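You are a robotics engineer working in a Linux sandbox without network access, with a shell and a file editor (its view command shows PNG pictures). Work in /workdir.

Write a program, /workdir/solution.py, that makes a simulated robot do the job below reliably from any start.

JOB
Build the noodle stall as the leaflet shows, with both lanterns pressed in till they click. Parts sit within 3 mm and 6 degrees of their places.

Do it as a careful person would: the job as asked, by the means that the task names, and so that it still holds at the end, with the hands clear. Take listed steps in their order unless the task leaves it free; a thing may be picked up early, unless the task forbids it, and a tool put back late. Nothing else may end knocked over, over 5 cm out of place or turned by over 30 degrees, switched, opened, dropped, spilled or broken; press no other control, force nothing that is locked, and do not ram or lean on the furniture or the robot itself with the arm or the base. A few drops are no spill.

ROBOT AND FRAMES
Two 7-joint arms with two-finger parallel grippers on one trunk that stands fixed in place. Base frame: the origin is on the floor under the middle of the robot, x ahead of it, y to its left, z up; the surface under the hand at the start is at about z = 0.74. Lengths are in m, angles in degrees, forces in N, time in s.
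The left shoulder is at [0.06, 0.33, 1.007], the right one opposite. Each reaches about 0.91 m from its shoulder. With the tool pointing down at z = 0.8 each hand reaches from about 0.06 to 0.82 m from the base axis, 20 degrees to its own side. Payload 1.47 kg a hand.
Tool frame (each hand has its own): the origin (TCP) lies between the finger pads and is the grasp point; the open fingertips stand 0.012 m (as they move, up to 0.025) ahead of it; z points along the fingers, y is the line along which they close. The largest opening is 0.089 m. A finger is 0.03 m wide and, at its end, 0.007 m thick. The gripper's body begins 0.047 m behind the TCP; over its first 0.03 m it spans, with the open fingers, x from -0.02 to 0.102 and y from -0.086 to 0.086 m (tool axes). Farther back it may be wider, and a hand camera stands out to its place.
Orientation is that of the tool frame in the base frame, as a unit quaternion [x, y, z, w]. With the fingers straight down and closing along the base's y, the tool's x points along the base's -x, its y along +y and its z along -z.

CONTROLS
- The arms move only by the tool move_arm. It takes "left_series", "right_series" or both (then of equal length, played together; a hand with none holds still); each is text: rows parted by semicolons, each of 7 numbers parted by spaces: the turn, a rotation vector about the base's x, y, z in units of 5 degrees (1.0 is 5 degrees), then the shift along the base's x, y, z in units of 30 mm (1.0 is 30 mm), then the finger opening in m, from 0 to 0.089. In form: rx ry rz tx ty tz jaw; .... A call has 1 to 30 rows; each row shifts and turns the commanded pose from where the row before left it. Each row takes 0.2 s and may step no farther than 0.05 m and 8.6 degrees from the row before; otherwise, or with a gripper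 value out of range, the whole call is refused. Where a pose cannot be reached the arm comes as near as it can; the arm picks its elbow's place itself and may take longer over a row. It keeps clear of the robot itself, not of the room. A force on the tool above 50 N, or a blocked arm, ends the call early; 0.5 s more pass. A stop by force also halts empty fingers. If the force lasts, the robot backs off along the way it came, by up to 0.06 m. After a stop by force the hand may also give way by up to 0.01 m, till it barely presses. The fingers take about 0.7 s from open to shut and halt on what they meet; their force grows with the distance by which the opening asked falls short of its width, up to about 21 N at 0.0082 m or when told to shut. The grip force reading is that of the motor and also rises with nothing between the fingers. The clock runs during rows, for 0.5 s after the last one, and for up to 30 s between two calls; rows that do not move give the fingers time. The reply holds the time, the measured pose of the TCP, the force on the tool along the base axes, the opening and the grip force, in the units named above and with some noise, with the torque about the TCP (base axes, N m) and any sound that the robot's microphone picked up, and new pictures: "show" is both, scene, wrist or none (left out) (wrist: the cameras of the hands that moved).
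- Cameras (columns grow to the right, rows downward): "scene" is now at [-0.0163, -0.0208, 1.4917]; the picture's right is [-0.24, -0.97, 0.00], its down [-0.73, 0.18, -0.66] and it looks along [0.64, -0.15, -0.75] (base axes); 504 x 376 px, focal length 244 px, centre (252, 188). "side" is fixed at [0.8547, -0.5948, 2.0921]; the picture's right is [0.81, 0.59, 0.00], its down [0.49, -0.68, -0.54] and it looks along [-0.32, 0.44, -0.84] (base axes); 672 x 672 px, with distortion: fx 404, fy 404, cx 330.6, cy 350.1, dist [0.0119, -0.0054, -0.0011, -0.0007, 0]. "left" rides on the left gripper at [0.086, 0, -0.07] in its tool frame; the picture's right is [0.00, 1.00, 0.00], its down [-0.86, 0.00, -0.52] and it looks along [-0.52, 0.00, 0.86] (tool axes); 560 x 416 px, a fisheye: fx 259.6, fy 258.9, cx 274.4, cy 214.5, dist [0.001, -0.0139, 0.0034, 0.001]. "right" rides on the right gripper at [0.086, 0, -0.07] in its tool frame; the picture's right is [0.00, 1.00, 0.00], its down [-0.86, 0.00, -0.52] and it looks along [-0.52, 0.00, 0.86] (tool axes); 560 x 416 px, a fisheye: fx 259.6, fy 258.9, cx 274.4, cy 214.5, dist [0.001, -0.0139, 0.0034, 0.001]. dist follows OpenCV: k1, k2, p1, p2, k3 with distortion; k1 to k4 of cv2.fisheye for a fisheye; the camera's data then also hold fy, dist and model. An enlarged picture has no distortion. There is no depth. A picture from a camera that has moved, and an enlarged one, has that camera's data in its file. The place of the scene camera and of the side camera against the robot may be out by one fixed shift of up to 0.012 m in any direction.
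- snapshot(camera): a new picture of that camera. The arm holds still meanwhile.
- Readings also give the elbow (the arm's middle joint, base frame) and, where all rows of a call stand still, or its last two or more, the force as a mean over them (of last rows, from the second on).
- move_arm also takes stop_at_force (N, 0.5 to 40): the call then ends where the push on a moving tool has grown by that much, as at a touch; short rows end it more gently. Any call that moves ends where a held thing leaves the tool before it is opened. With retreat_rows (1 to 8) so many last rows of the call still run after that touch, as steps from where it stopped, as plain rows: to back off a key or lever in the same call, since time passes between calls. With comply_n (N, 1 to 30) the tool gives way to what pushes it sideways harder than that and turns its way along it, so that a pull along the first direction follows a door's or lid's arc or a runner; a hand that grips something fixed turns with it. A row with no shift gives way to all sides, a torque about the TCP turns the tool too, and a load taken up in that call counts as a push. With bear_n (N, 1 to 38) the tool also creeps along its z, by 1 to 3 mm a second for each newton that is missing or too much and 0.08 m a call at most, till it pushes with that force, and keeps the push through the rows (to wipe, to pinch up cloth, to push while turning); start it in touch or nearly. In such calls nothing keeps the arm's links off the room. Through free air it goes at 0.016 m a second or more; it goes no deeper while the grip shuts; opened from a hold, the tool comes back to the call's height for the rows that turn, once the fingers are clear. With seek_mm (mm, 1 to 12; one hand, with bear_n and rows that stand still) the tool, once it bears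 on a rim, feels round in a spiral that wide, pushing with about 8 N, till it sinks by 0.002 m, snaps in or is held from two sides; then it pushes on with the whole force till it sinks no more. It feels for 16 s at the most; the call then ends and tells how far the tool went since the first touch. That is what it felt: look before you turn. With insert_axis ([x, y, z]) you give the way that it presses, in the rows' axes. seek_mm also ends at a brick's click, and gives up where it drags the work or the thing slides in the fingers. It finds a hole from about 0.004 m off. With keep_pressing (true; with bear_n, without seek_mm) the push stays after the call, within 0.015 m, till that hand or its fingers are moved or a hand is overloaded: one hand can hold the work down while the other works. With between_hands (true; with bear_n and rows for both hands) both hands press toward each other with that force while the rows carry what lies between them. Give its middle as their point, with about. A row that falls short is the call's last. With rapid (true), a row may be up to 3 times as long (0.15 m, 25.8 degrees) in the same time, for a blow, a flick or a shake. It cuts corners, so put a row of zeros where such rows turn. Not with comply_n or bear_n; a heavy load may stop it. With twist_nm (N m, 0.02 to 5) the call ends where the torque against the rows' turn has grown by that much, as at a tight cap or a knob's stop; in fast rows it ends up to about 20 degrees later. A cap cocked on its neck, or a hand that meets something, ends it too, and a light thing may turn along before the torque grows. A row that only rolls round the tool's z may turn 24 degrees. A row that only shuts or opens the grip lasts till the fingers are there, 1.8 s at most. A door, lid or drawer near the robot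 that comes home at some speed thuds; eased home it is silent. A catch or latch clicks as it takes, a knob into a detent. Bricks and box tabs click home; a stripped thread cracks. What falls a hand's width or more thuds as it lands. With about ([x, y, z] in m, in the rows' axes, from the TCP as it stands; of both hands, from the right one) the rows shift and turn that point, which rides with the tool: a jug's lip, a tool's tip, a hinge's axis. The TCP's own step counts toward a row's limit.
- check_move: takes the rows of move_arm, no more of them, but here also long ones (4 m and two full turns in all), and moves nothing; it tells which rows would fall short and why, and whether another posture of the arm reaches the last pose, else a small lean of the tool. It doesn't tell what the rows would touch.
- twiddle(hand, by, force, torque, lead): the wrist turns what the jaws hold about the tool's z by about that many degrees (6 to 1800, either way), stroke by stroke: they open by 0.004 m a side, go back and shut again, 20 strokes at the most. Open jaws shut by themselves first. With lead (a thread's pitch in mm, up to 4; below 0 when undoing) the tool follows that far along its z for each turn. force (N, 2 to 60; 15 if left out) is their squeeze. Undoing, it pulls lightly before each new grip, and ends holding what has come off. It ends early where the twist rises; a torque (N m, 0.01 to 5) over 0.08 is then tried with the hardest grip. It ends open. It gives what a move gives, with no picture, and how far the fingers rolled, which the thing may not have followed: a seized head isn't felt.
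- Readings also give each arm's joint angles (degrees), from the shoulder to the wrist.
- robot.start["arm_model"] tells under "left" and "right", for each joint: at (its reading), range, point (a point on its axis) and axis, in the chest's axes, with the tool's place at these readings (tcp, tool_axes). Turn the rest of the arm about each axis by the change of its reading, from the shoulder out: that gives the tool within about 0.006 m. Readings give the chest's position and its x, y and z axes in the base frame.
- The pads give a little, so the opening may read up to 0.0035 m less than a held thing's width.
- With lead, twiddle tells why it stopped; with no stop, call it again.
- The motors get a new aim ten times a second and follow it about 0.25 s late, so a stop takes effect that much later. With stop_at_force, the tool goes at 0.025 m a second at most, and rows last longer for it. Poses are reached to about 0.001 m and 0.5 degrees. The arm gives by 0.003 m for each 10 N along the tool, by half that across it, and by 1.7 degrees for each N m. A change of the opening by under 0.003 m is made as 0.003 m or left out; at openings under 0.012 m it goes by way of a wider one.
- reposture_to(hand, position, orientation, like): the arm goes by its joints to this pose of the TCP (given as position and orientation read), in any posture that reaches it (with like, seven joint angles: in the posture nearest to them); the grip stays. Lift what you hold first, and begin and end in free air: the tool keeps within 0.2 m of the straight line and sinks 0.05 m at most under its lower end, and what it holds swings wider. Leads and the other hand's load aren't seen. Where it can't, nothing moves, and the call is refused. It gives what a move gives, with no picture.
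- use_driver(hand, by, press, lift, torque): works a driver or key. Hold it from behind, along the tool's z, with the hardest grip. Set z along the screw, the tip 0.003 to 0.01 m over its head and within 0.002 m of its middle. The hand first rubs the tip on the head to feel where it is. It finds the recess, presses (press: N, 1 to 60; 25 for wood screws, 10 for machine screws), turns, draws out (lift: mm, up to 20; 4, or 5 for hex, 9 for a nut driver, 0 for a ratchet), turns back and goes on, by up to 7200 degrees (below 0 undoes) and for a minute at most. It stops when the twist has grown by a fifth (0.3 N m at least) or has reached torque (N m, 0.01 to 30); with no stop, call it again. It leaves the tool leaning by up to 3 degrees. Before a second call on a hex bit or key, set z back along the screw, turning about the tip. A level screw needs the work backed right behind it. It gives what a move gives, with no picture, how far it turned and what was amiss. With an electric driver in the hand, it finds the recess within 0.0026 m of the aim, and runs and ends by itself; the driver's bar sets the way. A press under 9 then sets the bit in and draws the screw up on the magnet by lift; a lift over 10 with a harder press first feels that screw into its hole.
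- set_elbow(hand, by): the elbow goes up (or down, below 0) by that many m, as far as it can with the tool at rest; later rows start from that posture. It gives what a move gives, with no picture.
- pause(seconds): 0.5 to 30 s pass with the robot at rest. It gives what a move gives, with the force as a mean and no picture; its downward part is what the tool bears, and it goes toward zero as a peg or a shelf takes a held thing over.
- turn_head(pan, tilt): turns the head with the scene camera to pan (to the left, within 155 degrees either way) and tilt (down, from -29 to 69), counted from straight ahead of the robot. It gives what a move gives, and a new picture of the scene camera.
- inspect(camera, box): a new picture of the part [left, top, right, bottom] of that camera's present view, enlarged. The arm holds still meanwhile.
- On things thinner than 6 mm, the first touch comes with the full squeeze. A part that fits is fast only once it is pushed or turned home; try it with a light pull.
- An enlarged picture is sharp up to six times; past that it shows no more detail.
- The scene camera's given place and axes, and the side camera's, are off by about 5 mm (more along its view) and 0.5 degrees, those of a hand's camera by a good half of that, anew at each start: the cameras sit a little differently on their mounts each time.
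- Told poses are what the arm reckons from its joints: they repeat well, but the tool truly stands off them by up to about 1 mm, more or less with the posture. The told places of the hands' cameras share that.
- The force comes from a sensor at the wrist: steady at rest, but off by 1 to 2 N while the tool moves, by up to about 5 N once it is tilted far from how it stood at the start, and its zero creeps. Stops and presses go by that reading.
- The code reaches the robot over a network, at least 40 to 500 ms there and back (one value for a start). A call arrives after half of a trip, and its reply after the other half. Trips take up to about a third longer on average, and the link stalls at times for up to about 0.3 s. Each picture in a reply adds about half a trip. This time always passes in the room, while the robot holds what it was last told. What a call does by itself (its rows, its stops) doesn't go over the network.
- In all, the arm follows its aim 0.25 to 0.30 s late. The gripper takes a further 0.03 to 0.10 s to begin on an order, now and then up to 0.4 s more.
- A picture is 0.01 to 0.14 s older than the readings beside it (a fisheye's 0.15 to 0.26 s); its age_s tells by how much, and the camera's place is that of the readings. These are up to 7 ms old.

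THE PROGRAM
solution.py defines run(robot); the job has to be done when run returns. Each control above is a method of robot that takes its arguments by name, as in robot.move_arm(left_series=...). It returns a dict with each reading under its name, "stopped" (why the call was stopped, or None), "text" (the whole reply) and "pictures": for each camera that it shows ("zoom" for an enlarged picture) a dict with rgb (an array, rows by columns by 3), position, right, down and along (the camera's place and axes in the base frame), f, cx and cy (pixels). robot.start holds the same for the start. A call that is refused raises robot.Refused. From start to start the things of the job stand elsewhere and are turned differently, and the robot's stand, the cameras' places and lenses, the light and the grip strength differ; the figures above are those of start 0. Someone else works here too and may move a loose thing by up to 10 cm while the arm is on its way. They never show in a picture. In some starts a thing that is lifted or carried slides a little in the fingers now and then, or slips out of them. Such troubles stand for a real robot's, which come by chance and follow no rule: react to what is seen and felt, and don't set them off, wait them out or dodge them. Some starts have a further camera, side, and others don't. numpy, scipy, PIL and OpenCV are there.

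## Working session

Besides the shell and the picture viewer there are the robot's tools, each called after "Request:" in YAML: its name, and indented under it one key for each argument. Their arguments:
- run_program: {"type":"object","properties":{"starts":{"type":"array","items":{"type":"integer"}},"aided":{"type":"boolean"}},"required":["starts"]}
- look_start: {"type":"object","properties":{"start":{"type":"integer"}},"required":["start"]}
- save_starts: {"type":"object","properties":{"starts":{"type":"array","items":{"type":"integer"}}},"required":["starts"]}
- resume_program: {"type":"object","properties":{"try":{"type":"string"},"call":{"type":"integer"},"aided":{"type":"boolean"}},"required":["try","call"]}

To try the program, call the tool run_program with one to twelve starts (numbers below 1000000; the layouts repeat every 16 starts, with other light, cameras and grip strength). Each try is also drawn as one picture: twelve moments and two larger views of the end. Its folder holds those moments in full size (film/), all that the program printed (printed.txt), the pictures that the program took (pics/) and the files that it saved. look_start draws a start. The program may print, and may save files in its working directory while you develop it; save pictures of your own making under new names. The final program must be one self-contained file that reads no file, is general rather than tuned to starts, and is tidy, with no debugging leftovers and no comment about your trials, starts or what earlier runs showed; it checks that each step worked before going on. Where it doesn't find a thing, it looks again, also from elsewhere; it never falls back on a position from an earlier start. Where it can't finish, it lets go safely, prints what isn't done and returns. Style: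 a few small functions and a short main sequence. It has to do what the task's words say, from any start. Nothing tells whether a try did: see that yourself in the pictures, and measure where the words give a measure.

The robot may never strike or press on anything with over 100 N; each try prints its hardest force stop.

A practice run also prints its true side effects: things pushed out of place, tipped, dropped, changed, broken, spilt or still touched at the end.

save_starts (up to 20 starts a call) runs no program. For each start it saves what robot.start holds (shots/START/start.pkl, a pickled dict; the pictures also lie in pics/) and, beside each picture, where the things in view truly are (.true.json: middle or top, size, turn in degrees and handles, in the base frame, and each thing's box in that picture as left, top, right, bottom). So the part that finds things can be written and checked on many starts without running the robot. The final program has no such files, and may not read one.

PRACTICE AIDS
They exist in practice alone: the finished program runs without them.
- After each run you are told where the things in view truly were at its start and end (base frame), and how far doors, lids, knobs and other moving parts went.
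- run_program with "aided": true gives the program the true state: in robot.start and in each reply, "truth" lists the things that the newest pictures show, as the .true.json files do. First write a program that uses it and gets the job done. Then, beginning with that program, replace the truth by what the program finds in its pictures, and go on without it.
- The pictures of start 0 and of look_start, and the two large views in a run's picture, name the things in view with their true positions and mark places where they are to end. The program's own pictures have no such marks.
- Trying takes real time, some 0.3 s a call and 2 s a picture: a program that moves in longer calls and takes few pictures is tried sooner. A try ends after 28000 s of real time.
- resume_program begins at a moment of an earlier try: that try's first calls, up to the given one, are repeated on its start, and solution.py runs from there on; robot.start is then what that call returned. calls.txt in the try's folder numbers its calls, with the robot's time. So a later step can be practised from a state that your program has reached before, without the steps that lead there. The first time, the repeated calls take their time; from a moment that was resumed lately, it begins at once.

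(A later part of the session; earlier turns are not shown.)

View /workdir/v.png

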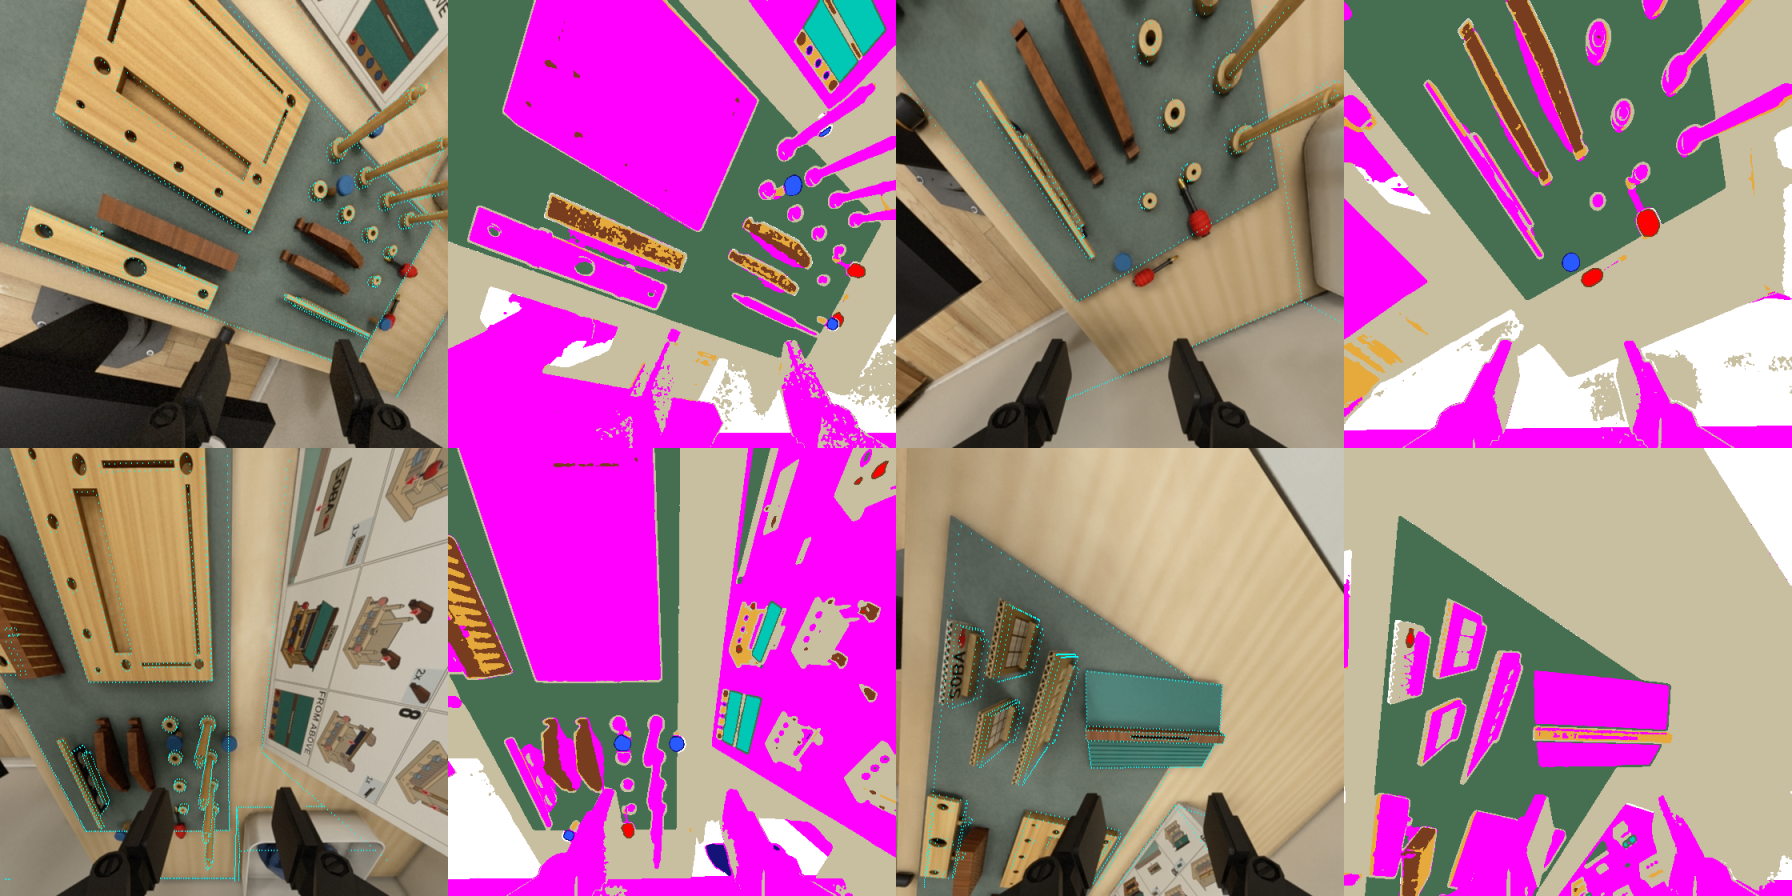

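```bash
cd /workdir && ls && wc -l src/*.py dev/*.py && cat src/a_geometry.py
```

```text
all_scene.png
dev
pics
runs
shots
solution.py
src
start0
truth_all.txt
v.png
v1.png
   159 src/a_geometry.py
   140 src/b_kit.py
   212 src/c_vision.py
   148 src/d_arm.py
   152 src/e_plan.py
   143 src/f_job.py
     8 dev/build.py
    75 dev/debug.py
    14 dev/e1.py
    33 dev/e2.py
    17 dev/e3.py
    21 dev/e4.py
    36 dev/e5.py
    38 dev/e6.py
     4 dev/ed.py
    52 dev/explib.py
    24 dev/m1.py
    31 dev/m2.py
    26 dev/m3.py
    23 dev/m4.py
    18 dev/m5.py
    19 dev/m6.py
    16 dev/m7.py
   104 dev/meas.py
    24 dev/mock.py
    12 dev/mont.py
   954 dev/prog.py
    21 dev/rep.py
    18 dev/show.py
    15 dev/t1.py
     7 dev/t2.py
    13 dev/t3.py
    15 dev/t4.py
    15 dev/x1.py
  2607 total
"""Build the noodle stall in the leaflet's order.

Every part has a model made of convex solids. Parts are found by their colours, measured by
fitting the model's edges to the hand cameras' pictures, and put in with guarded moves.
Lengths are in mm, angles in degrees, and poses are 4 x 4 matrices.
"""
from functools import cached_property, lru_cache
from itertools import product

import cv2
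import numpy as np
from numpy.linalg import inv, norm
from scipy.spatial import ConvexHull
from scipy.spatial.transform import Rotation

X, Y, Z = np.eye(3)


class Trouble(Exception):
    """A step did not work."""


# ---------------------------------------------------------------- poses and solids

def dot(a, b):
    return (a * b).sum(-1)


def unit(v):
    return v / np.maximum(norm(v, axis=-1, keepdims=True), 1e-9)


def pose(at=(0, 0, 0), turn=(0, 0, 0)):
    """Pose from a position and a rotation vector; stacks of them give a stack of poses."""
    at, turn = np.broadcast_arrays(np.asarray(at, float), np.asarray(turn, float))
    T = np.zeros(at.shape[:-1] + (4, 4))
    turns = Rotation.from_rotvec(turn.reshape(-1, 3).copy(), degrees=True)
    T[..., :3, :3] = turns.as_matrix().reshape(at.shape + (3,))
    T[..., :3, 3], T[..., 3, 3] = at, 1
    return T


def spins(angles):
    return pose(turn=np.multiply.outer(angles, Z))


def rotvec(T):
    return Rotation.from_matrix(T[..., :3, :3]).as_rotvec(degrees=True)


def angle(a, b):
    return np.degrees(np.arctan2(norm(np.cross(a, b), axis=-1), dot(a, b)))


def swing(a, b):
    """Rotation vector of the shortest turn from direction a to direction b."""
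    return unit(np.cross(a, b) + 1e-7 * np.cross(a, X + 2 * Y)) * angle(a, b)[..., None]


def carry(T, points):
    moved = np.atleast_2d(points) @ np.swapaxes(T[..., :3, :3], -1, -2) + T[..., None, :3, 3]
    return moved[..., 0, :] if np.ndim(points) == 1 else moved


def raised(T, height):
    return pose(np.multiply.outer(height, Z)) @ T


def along_edges(edges, step):
    """Evenly spaced points on the edges, and the edges' directions there."""
    ways = edges[:, 1] - edges[:, 0]
    ends = np.cumsum(norm(ways, axis=1))
    marks = np.arange(step / 2, ends[-1] if len(ends) else 0, step)
    i = np.searchsorted(ends, marks)
    return edges[i, 1] - unit(ways[i]) * (ends[i] - marks)[:, None], unit(ways[i])


class Solid:
    """A convex solid lofted through rings. An edge is two ends and two face normals."""

    def __init__(self, colour, *rings):
        v = np.array(rings, float)
        w = np.roll(v, -1, 1)
        sides = unit(np.cross((w - v)[:-1] + (w - v)[1:], np.diff(v + w, axis=0)))
        caps = unit(np.cross(v, w).sum(1))[:, None].repeat(v.shape[1], 1)
        faces = np.concatenate([-caps[:1], sides, caps[-1:]])
        around = np.stack([v, w, faces[:-1], faces[1:]], 2)
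        lengthwise = np.stack([v[:-1], v[1:], sides, np.roll(sides, 1, 1)], 2)
        self.colour, self.corners = colour, v.reshape(-1, 3)
        self.edges = np.concatenate([around, lengthwise]).reshape(-1, 4, 3)
        self.hull = ConvexHull(self.corners)
        self.planes = np.unique(self.hull.equations.round(5), axis=0)
        self.centre = self.corners.mean(0)
        self.radius = norm(self.corners - self.centre, axis=1).max()

    def depth(self, points):
        """How far inside the solid each point lies."""
        return -(points @ self.planes[:, :3].T + self.planes[:, 3]).max(-1)

    def hides(self, points, eye):
        outside = points @ self.planes[:, :3].T + self.planes[:, 3] + 0.3
        slope = (eye - points) @ self.planes[:, :3].T
        crossing = -outside / np.where(slope == 0, 1e-9, slope)
        return np.where(slope < 0, crossing, 0).max(1) < np.where(slope >= 0, crossing, 1).min(1)

    def skin(self, area):
        """Points strewn over the surface, one for each such area, and their normals."""
        rng = np.random.default_rng(0)
        triangles = self.corners[self.hull.simplices]
        sizes = norm(np.cross(*(triangles[:, 1:] - triangles[:, :1]).swapaxes(0, 1)), axis=1) / 2
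        i = np.searchsorted(np.cumsum(sizes), np.arange(area / 2, sizes.sum(), area))
        weights = rng.dirichlet(np.ones(3), len(i))
        return (triangles[i] * weights[..., None]).sum(1), self.hull.equations[i, :3]


class Shape:
    """Solids, with the outlines of holes (marks) in their top faces."""

    def __init__(self, *solids, marks=()):
        rims = [np.stack([m, np.roll(m, -1, 0), 0 * m + Z, 0 * m - Z], 1) for m in marks]
        self.solids = solids
        self.edges = np.concatenate([s.edges for s in solids] + rims)
        self.corners = np.concatenate([s.corners for s in solids])
        area = sum(s.hull.area for s in solids) / 300
        skins = [s.skin(area) for s in solids]
        self.skin, self.normals = (np.concatenate(column) for column in zip(*skins))
        self.colours = np.repeat([s.colour for s in solids], [len(p) for p, _ in skins])
        sharp = self.edges[dot(self.edges[:, 2], self.edges[:, 3]) < 0.85]
        self.outline = np.concatenate([self.corners, along_edges(sharp, 5)[0], self.skin])

    def contains(self, points):
        return any((s.depth(points) > 0).any() for s in self.solids)


def circle(radius, z, x=0, y=0):
    a = np.radians(np.arange(0, 360, 15))
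    return np.c_[np.cos(a), np.sin(a), 0 * a] * radius * 1.005 + (x, y, z)


def oblong(dx, dy, z, x=0, y=0):
    return np.array([(-1, -1, 0), (1, -1, 0), (1, 1, 0), (-1, 1, 0)]) * (dx / 2, dy / 2, 0) + (x, y, z)


def box(colour, dx, dy, bottom, top, x=0, y=0):
    return Solid(colour, oblong(dx, dy, bottom, x, y), oblong(dx, dy, top, x, y))


def lathe(colour, *profile, x=0, y=0):
    return Solid(colour, *(circle(radius, z, x, y) for radius, z in profile))


def sheet(colour, thickness, *outline):
    """A flat piece standing across x, from its outline in (y, z)."""
    return Solid(colour, *([(x, y, z) for y, z in outline] for x in (-thickness / 2, thickness / 2)))


def beam(colour, length, *outline):
    """A piece lying along y, from its outline in (x, z)."""
    return Solid(colour, *([(x, y, z) for x, z in outline] for y in (length / 2, -length / 2)))
```

```bash
cd /workdir && cat src/b_kit.py
```

```text
# ---------------------------------------------------------------- the kit

WOOD, BROWN, BLUE, RED, TEAL, NAVY, BLACK, WHITE, MAT, TABLE, KNOWN = range(11)
MAT_TOP, TABLE_TOP = -18, -27
PAIR = (-1, 1)


class Kind:
    """A sort of part. It stands on its origin and is gripped across its x axis at its hub.

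    colour    what it is searched by
    bites     how far the fingertips may pass the hub, best first
    shifts    how far along y from the hub it may be gripped
    sink      how far it goes down from meeting the stall until it is seated
    turns     the turns about z that leave it the same
    downs     its directions that can point down when it lies about
    """

    def __init__(self, name, shape, colour, hub=0, width=0, bites=(), shifts=(0,), sink=12,
                 turns=(0, 180), downs=(-Z, X)):
        self.name, self.shape, self.colour, self.hub, self.width = name, shape, colour, hub * Z, width
        self.bites, self.shifts, self.sink = bites, shifts, sink
        self.turns, self.round = spins(turns), len(turns) > 2
        self.rests = [self.rest(down) for down in downs]

    def rest(self, down):
        """Its pose on a level floor at z = 0, with the hub over the origin."""
        planes = ConvexHull(self.shape.corners).equations
        clearance = -(planes[:, :3] @ self.shape.skin.mean(0) + planes[:, 3])
        face = planes[np.argmax(planes[:, :3] @ down / clearance), :3]
        T = pose(turn=swing(face, -Z)) @ pose(-self.hub)
        return raised(T, -carry(T, self.shape.corners)[:, 2].min())


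def card(colour, length, height):
    y = length / 2
    return Shape(sheet(colour, 4, (2 - y, 0), (y - 2, 0), (y, 2), (y, height), (-y, height), (-y, 2)))


def rails(x, y, length, gap):
    return [box(WOOD, 6, length, MAT_TOP, MAT_TOP + 12.5, x + side * (gap + 6) / 2, y) for side in PAIR]


def bushing(x, y, radius):
    return lathe(WOOD, (radius, MAT_TOP), (radius, MAT_TOP + 12), x=x, y=y)


ANY = range(0, 360, 15)
STOOL = Kind("stool", Shape(lathe(WOOD, (4, 0), (5, 1), (5, 32)),
                            lathe(BLUE, (12, 32), (12, 40.3), (10.6, 42))),
             BLUE, 36.5, 24, (8, 5, 3), turns=ANY, downs=(-Z, X, Z))
LANTERN = Kind("lantern", Shape(lathe(WOOD, (2.2, 0), (3, 1), (3, 12)), lathe(BLACK, (5.5, 12), (5.5, 15.5)),
                                lathe(BLACK, (3.5, 15.5), (3.5, 45.5)), lathe(BLACK, (6, 77.5), (6, 80.5)),
                                lathe(RED, (6, 45.5), (10.3, 49), (12, 55.5), (12, 67.5), (10.3, 74), (6, 77.5))),
               RED, 61.5, 24, (10, 7, 4), turns=ANY, downs=(X,))
POT = Kind("pot", Shape(lathe(BLACK, (10, 0), (11, 1), (11, 22)), lathe(WOOD, (12, 22), (12, 25)),
                        lathe(WOOD, (3, 25), (3, 31))),
           WOOD, 22, 24, (10, 6, 3), sink=7, turns=ANY)
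POST = Kind("post", Shape(lathe(WOOD, (4.5, 0), (6, 1.5), (6, 124)), lathe(WOOD, (3.5, 124), (3.5, 134), (1.9, 136))),
            WOOD, 110, 12, (22, 10, 4), turns=ANY, downs=(X,))
BLOCK = Kind("counter block", Shape(Solid(BROWN, oblong(19, 129, 0), oblong(22, 132, 1.5), oblong(22, 132, 52))),
             BROWN, 42, 22, (12, 6), (0, -15, 15))
PLANK = Kind("counter plank", Shape(box(WOOD, 36, 188, 0, 7),
                                    marks=[circle(11.5, 7), circle(6.75, 7, y=80), circle(6.75, 7, y=-80)]),
             WOOD, 3.5, 36, (7.5, 4.5), (0, -20, 20), sink=84, downs=(-Z,))
GABLE = Kind("gable beam", Shape(sheet(BROWN, 14, (-54, 0), (54, 0), (54, 27.8), (0, 50.5), (-54, 27.8)),
                                 *(box(BROWN, 14, 9.4, 0, 11, y=side * 58.7) for side in PAIR),
                                 *(box(BROWN, 14, 5.6, 0, 18, y=side * 66.2) for side in PAIR)),
             BROWN, 34, 14, (12, 6), (0, -12, 12))
CURTAIN = Kind("curtain", Shape(box(WOOD, 6, 186, 36, 42), box(NAVY, 2, 136, 0, 36)),
               NAVY, 39, 6, (9, 5), (0, -15, 15), sink=7, turns=(0,), downs=(X, -X))
ROOF = Kind("roof", Shape(beam(TEAL, 200, (-72, 3.5), (-70.5, 0), (0, 30.5), (0, 34.5)),
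                          beam(TEAL, 200, (0, 34.5), (0, 30.5), (70.5, 0), (72, 3.5)),
                          box(BROWN, 14, 200, 31.5, 49.5), marks=[oblong(4.5, 85.2, 49.5)]),
            TEAL, 42, 14, (8, 5, 2), (0, -20, 20), sink=4, turns=(0,), downs=(-Z,))
MENU = Kind("menu wall", card(WOOD, 136, 108), WOOD, 98, 4, (15, 8), (0, -15, 15), turns=(0,), downs=(X, -X))
WINDOW = Kind("window wall", card(WOOD, 64, 78), WOOD, 68, 4, (15, 8), downs=(X,))
SIGN = Kind("sign", card(WHITE, 84, 42), WHITE, 32, 4, (12, 6), sink=10, turns=(0,), downs=(X, -X))

# The base and the bench round it, measured from the middle of the four post holes.
PLATE = box(WOOD, 170, 200, MAT_TOP, 0, x=-20)
BASE = Kind("base", Shape(PLATE, marks=[
    *(circle(6.2, 0, x, y) for x in (-48, 48) for y in (-80, 80)),
    *(circle(5.2, 0, -87, y) for y in (-46, 0, 46)), *(circle(3.15, 0, -87, y) for y in (-86, 86)),
    *(oblong(65.1, 4.4, 0, 5, y) for y in (-80, 80)), oblong(4.4, 137.1, 0, 48), oblong(23.2, 133.2, 0, -48)]),
    WOOD, turns=(0,), downs=(-Z,))
BENCH = Kind("bench", Shape(
    box(MAT, 327, 836, TABLE_TOP, MAT_TOP, x=-75.5),
    *(box(WOOD, 48, 8, MAT_TOP, -8, -210, y) for y in (-40, 50)),
    *rails(-163, -270, 111, 3), *rails(-115, 300, 110, 4.5), *rails(-211, 300, 68, 4.5),
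    *rails(-163, 250, 50, 4.5), *rails(-163, 350, 50, 4.5),
    *(bushing(55, y, 12) for y in (-165, -225, -285, -345)), *(bushing(-5, y, 11) for y in (-165, -225, -285)),
    bushing(-5, -345, 9), bushing(-65, -345, 9),
    box(BLUE, 280, 270, TABLE_TOP, 80, 245, -490), box(WHITE, 1200, 100, TABLE_TOP, 2000, 0, -675)), MAT)
BASE_ON_MAT = Kind("base", Shape(PLATE, *(box(MAT, 170, 40, TABLE_TOP, MAT_TOP, -20, y) for y in (-125, 125))),
                   WOOD, turns=(0,), downs=(-Z,))
LEAFLET = Kind("leaflet", Shape(beam(WHITE, 420, (0, 0), (110, 0), (102, 279))), WHITE, turns=(0,), downs=(-Z,))

# What is packed: in a rack (x, y, z) or loose (None).
PACKED = [(ROOF, None), (BLOCK, None), *[(GABLE, None)] * 2, *[(LANTERN, None)] * 2, *[(STOOL, None)] * 3,
          (POT, None), (PLANK, (-210, 5, -8)), (CURTAIN, (-163, -270, MAT_TOP)), (MENU, (-115, 300, MAT_TOP)),
          (SIGN, (-211, 300, MAT_TOP)), *((WINDOW, (-163, y, MAT_TOP)) for y in (250, 350)),
          *((POST, (55, y, MAT_TOP)) for y in (-165, -225, -285, -345))]

# The leaflet's steps: what goes where on the base.
STEPS = [(BLOCK, pose((-48, 0, -12))), *((STOOL, pose((-87, y, -12))) for y in (0, 46, -46)),
         (MENU, pose((48, 0, -12))), *((WINDOW, pose((5, y, -12), 90 * Z)) for y in (-80, 80)),
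         *((POST, pose((x, y, -12))) for x in (48, -48) for y in (80, -80)),
         (PLANK, pose((-48, 0, 40))),
         (POT, pose((-48, 0, 40))), *((LANTERN, pose((-87, y, -12))) for y in (86, -86)),
         *((GABLE, pose((0, y, 112), 90 * Z)) for y in (80, -80)),
         (CURTAIN, pose((-58.7, 0, 87))), (ROOF, pose((0, 0, 132))), (SIGN, pose((0, 0, 171.5)))]


class Thing:
    """A part, or anything else that is in the way, and where it is (None: not known)."""

    def __init__(self, kind, T=None):
        self.kind, self.shape, self.T, self.goal = kind, kind.shape, T, None

    @property
    def hub(self):
        return carry(self.T, self.kind.hub)

    @property
    def corners(self):
        return carry(self.T, self.shape.corners)

    def aligned(self, goal):
        """Of the poses that are as good as the goal, the one nearest to the present pose."""
        choices = goal @ (spins(np.arange(0, 360, 0.25)) if self.kind.round else self.kind.turns)
        return choices[np.argmin(norm(rotvec(inv(choices) @ self.T), axis=1))]

    def error(self, goal):
        """How far its middle is from that pose, and by how much it is turned from it."""
        offset = inv(self.aligned(goal)) @ self.T
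        middle = (self.shape.corners.min(0) + self.shape.corners.max(0)) / 2
        return norm(carry(offset, middle) - middle), norm(rotvec(offset))
```

```bash
cd /workdir && cat src/c_vision.py
```

```text
# ---------------------------------------------------------------- seeing

# Colours as (log red/green, log blue/green).
PALETTE = [(WOOD, 0.35, -0.63), (WOOD, 0.38, -0.85), (BROWN, 0.7, -0.55), (BROWN, 0.95, -0.55),
           (RED, 1.7, -0.2), (BLUE, -0.7, 0.45), (TEAL, -0.75, -0.1), (NAVY, -0.15, 0.4),
           (WHITE, 0.05, -0.05), (MAT, -0.09, -0.14), (TABLE, 0.2, -0.32)]


def camera_pose(picture):
    T = pose(np.array(picture["position"]) * 1000)
    axes = np.column_stack([picture[axis] for axis in ("right", "down", "along")])
    T[:3, :3] = Rotation.from_matrix(axes).as_matrix()
    return T


class View:
    """An enlarged picture (these have no distortion) with its camera's pose and what hangs before it."""

    def __init__(self, picture, correction=np.eye(4), screens=()):
        self.rgb, self.screens = picture["rgb"].astype(np.float32), list(screens)
        self.T = camera_pose(picture) @ correction
        self.f, self.centre = picture["f"], np.array([picture["cx"], picture["cy"]]) - 0.5
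        self.size = np.array(self.rgb.shape[1::-1])
        self.tones = cv2.GaussianBlur(16 * np.sqrt(self.rgb + 4), (0, 0), 0.8)

    def project(self, points, camera=None):
        local = carry(inv(self.T if camera is None else camera), points)
        return local[..., :2] / np.maximum(local[..., 2:], 1) * self.f + self.centre

    def shows(self, pixels, border=0):
        return ((pixels >= border) & (pixels <= self.size - 1 - border)).all(-1)

    def on_level(self, pixels, z):
        rays = np.c_[(pixels - self.centre) / self.f, np.ones(len(pixels))] @ self.T[:3, :3].T
        return self.T[:3, 3] + rays * (z - self.T[2, 3]) / np.minimum(rays[:, 2:], -0.01)

    @cached_property
    def names(self):
        """Each pixel's colour name."""
        smooth = cv2.GaussianBlur(self.rgb, (0, 0), 1)
        light = np.log(smooth + 6) + 0.35 * (smooth / 255) ** 4
        red, blue = light[..., 0] - light[..., 1], light[..., 2] - light[..., 1]
        nearest = np.argmin([(red - r) ** 2 + (blue - b) ** 2 for _, r, b in PALETTE], 0)
        names = np.array([name for name, _, _ in PALETTE], np.uint8)[nearest]
        names[np.isin(names, (MAT, TABLE)) & (smooth.max(2) < 25)] = BLACK
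        names[(names == WHITE) & (smooth.max(2) < 70)] = BLACK
        return names

    def colours(self, known):
        """The colour names, with KNOWN where a known thing stands that is not the mat."""
        mask = np.zeros_like(self.names)
        for thing in known + self.screens:
            for solid in thing.shape.solids:
                corners = carry(thing.T, solid.corners)
                corners = corners[dot(corners - self.T[:3, 3], self.T[:3, 2]) > 15]
                if len(corners) and solid.colour != MAT:
                    hull = cv2.convexHull(self.project(corners).round().astype(np.int32))
                    alike = np.isin(self.names, (solid.colour, BLACK, TABLE) + (WOOD,) * (solid.colour == BROWN))
                    mask |= cv2.polylines(cv2.fillConvexPoly(0 * mask, hull, 1), [hull], True, 1, 4) & alike
        return np.where(mask, KNOWN, self.names)

    def contrast(self, pixels, normals, reach):
        """The strength of edges across each normal, from -reach to reach pixels."""
        line = pixels[:, None] + np.arange(-reach - 1, reach + 2)[:, None] * normals[:, None]
        aside = normals[:, None, ::-1] * (1.5, -1.5)
        tones = sum(cv2.remap(self.tones, (line + k * aside).astype(np.float32), None, cv2.INTER_LINEAR,
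                              borderMode=cv2.BORDER_REPLICATE) for k in (-1, 0, 1))
        return norm(tones[:, 2:] - tones[:, :-2], axis=2) / 6


def hidden(points, eye, things):
    """Which points these things hide from the eye."""
    result = np.zeros(len(points), bool)
    for thing in things:
        local, origin = carry(inv(thing.T), points), carry(inv(thing.T), eye)
        rays = unit(local - origin)
        for solid in thing.shape.solids:
            near = ~result & (norm(np.cross(rays, solid.centre - origin), axis=1) < solid.radius)
            if near.any() and solid.depth(origin) < 0:
                result[near] = solid.hides(local[near], origin)
    return result


def visible_edges(thing, view, others):
    """Points on the thing's edges that the view should show, and the edges' normals in the picture."""
    edges, eye = thing.shape.edges, carry(inv(thing.T), view.T[:3, 3])
    first, second = (dot(edges[:, i], eye - edges[:, 0]) > 0 for i in (2, 3))
    drawn = (first != second) | (first & (dot(edges[:, 2], edges[:, 3]) < 0.85))
    points, ways = along_edges(edges[drawn], 4 * norm(eye - thing.kind.hub) / view.f)
    points, ahead = carry(thing.T, points), carry(thing.T, points + ways)
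    keep = view.shows(view.project(points), 5)
    keep[keep] = ~hidden(points[keep], view.T[:3, 3], [thing] + others + view.screens)
    return points[keep], unit(view.project(ahead[keep]) - view.project(points[keep]))[:, ::-1] * (1, -1)


def nearest_edges(contrast, expected, window):
    """For each row of contrast: the offset of the edge that suits the expected one, and its strength."""
    before, peak, after = contrast[:, :-2], contrast[:, 1:-1], contrast[:, 2:]
    offsets = np.arange(peak.shape[1]) - peak.shape[1] // 2
    offsets = offsets + (0.5 * (before - after) / np.minimum(before - 2 * peak + after, -1e-6)).clip(-1, 1)
    strength = np.where((peak >= before) & (peak > after) & (peak > 2), peak / (peak + 4), 0)
    best = np.argmax(strength * np.exp(-0.5 * ((offsets - expected[:, None]) / window) ** 2), 1)
    rows = np.arange(len(best))
    return offsets[rows, best], strength[rows, best]


def best_match(contrast, jacobian, spread):
    """The step within the spread that lays the most model points on edges."""
    rng, step = np.random.default_rng(0), np.zeros(len(spread))
    chosen = rng.permutation(len(contrast))[:300]
    strength, jacobian = (contrast / (contrast + 6))[chosen].astype(np.float32), jacobian[chosen]
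    reach = strength.shape[1] // 2
    for share, blur in ((1, 2.5), (0.35, 1.5), (0.12, 0.7)):
        smooth = cv2.GaussianBlur(strength, (0, 1), blur)
        trials = step + rng.normal(size=(3000, len(spread))) * spread * share * rng.uniform(0.1, 1.3, (3000, 1))
        columns = (trials @ jacobian.T + reach).round().clip(0, 2 * reach).astype(int)
        scores = smooth[np.arange(len(smooth)), columns].mean(1) - 0.004 * ((trials / spread) ** 2).sum(1)
        step = trials[np.argmax(scores)]
    return step


def fit(thing, views, others, spread, axes=np.eye(4), camera_spread=(0,) * 6):
    """Move the thing until its edges lie on the pictures' edges; return the share of them that do.

    spread says how far its pose may be off, in shifts along and turns about the given axes.
    With camera_spread, one correction to the views' cameras is found and applied as well.
    """
    frame = pose(thing.hub, rotvec(axes))
    spread = np.r_[spread, camera_spread].astype(float)
    basis, spread = np.eye(12)[spread > 0], spread[spread > 0]
    total = np.zeros(len(spread))

    def motions(step):
        twist = step @ basis
        return frame @ pose(twist[:3], twist[3:6]) @ inv(frame), pose(twist[6:9], twist[9:])

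    nudges = [motions(step) for step in 0.1 * np.eye(len(spread))]
    for reach in (45, 8, 6):
        jacobian, contrast = [], []
        for view in views:
            points, normals = visible_edges(thing, view, others)
            if len(points):
                pixels = view.project(points)
                jacobian.append(np.column_stack([dot(view.project(carry(move, points), view.T @ camera) - pixels,
                                                     normals) * 10 for move, camera in nudges]))
                contrast.append(view.contrast(pixels, normals, reach))
        if sum(map(len, contrast)) < 15:
            return 0.0
        jacobian, contrast = np.concatenate(jacobian), np.concatenate(contrast)
        step = best_match(contrast, jacobian, spread) if reach > 8 else 0 * total
        for window in (3, 2, 1.5, 1, 1):
            offsets, strength = nearest_edges(contrast, jacobian @ step, window)
            weighted = jacobian.T * strength / (1 + ((offsets - jacobian @ step) / (0.6 * window)) ** 2) ** 2
            step = np.linalg.solve(weighted @ jacobian + np.diag(spread ** -2), weighted @ offsets - total / spread ** 2)
        move, camera = motions(step)
        total, thing.T = total + step, move @ thing.T
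        for view in views:
            view.T = view.T @ camera
    return float(np.mean((strength > 0) & (np.abs(offsets - jacobian @ step) < 1.2)))


def colour_fill(shape, poses, views, colours):
    """For each pose, how well the pictures' colours bear the shape out, from -1 to 1."""
    gain, weight = np.zeros(len(poses)), np.full(len(poses), 10.0)
    points, normals = carry(poses, shape.skin), shape.normals @ poses[:, :3, :3].swapaxes(1, 2)
    for view, names in zip(views, colours):
        pixels = view.project(points)
        facing = dot(normals, unit(view.T[:3, 3] - points)).clip(0) * view.shows(pixels)
        u, v = np.moveaxis(pixels.clip(0, view.size - 1).round().astype(int), -1, 0)
        seen = names[v, u]
        gain += dot(facing, np.where(seen == shape.colours, 1, -1 * np.isin(seen, (MAT, TABLE))))
        weight += facing.sum(1)
    return gain / weight


def guesses(kind, views, colours, floor):
    """Likely poses of a loose thing, best first. floor gives the height under points (NaN: not there)."""
    rng, found = np.random.default_rng(0), []
    grid = np.ptp(kind.shape.corners, axis=0).max() / 12 + 3
    patches = [np.argwhere(cv2.erode((names == kind.colour).astype(np.uint8), np.ones((3, 3))))[::2, ::-1]
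               for names in colours]

    def placed(rest, places):
        at = np.c_[places[:, :2], np.nan_to_num(floor(places), nan=floor(None))]
        return pose(at, places[:, 2:] * Z) @ rest

    for rest in kind.rests:
        height = floor(None) + carry(rest, kind.hub)[2]
        spots = np.concatenate([view.on_level(pixels, height)[:, :2] for view, pixels in zip(views, patches)])
        cells, counts = np.unique((spots[np.isfinite(floor(spots))] / grid).round(), axis=0, return_counts=True)
        yaws = range(0, 360, 15) if abs(rest[2, 2]) < 0.9 else [0] if kind.round else range(-90, 90, 15)
        places = np.array([(*cell * grid, yaw) for cell in cells[np.argsort(-counts)[:3000 // len(yaws)]] for yaw in yaws])
        if len(places):
            fills = colour_fill(kind.shape, placed(rest, places), views, colours)
            for _ in range(3):
                place = places[np.argmax(fills)]
                fills[norm(places[:, :2] - place[:2], axis=1) < 2.5 * grid] = -2
                for share in (1, 0.5, 0.2):
                    trials = place + rng.normal(size=(200, 3)) * (grid, grid, 12) * share * (np.arange(200) > 0)[:, None]
                    scores = colour_fill(kind.shape, placed(rest, trials), views, colours)
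                    place = trials[np.argmax(scores)]
                found.append((scores.max(), placed(rest, place[None])[0]))
    return [T for fill, T in sorted(found, key=lambda guess: -guess[0]) if fill > 0.2]


def best_fit(kind, poses, views, spread, least):
    """Fit from each of these poses; the best outcome, or None if too few edges bear it out."""
    trials = [Thing(kind, T) for T in poses]
    supports = [fit(trial, views, [], spread) for trial in trials]
    return trials[np.argmax(supports)].T if max(supports, default=0) > least else None
```

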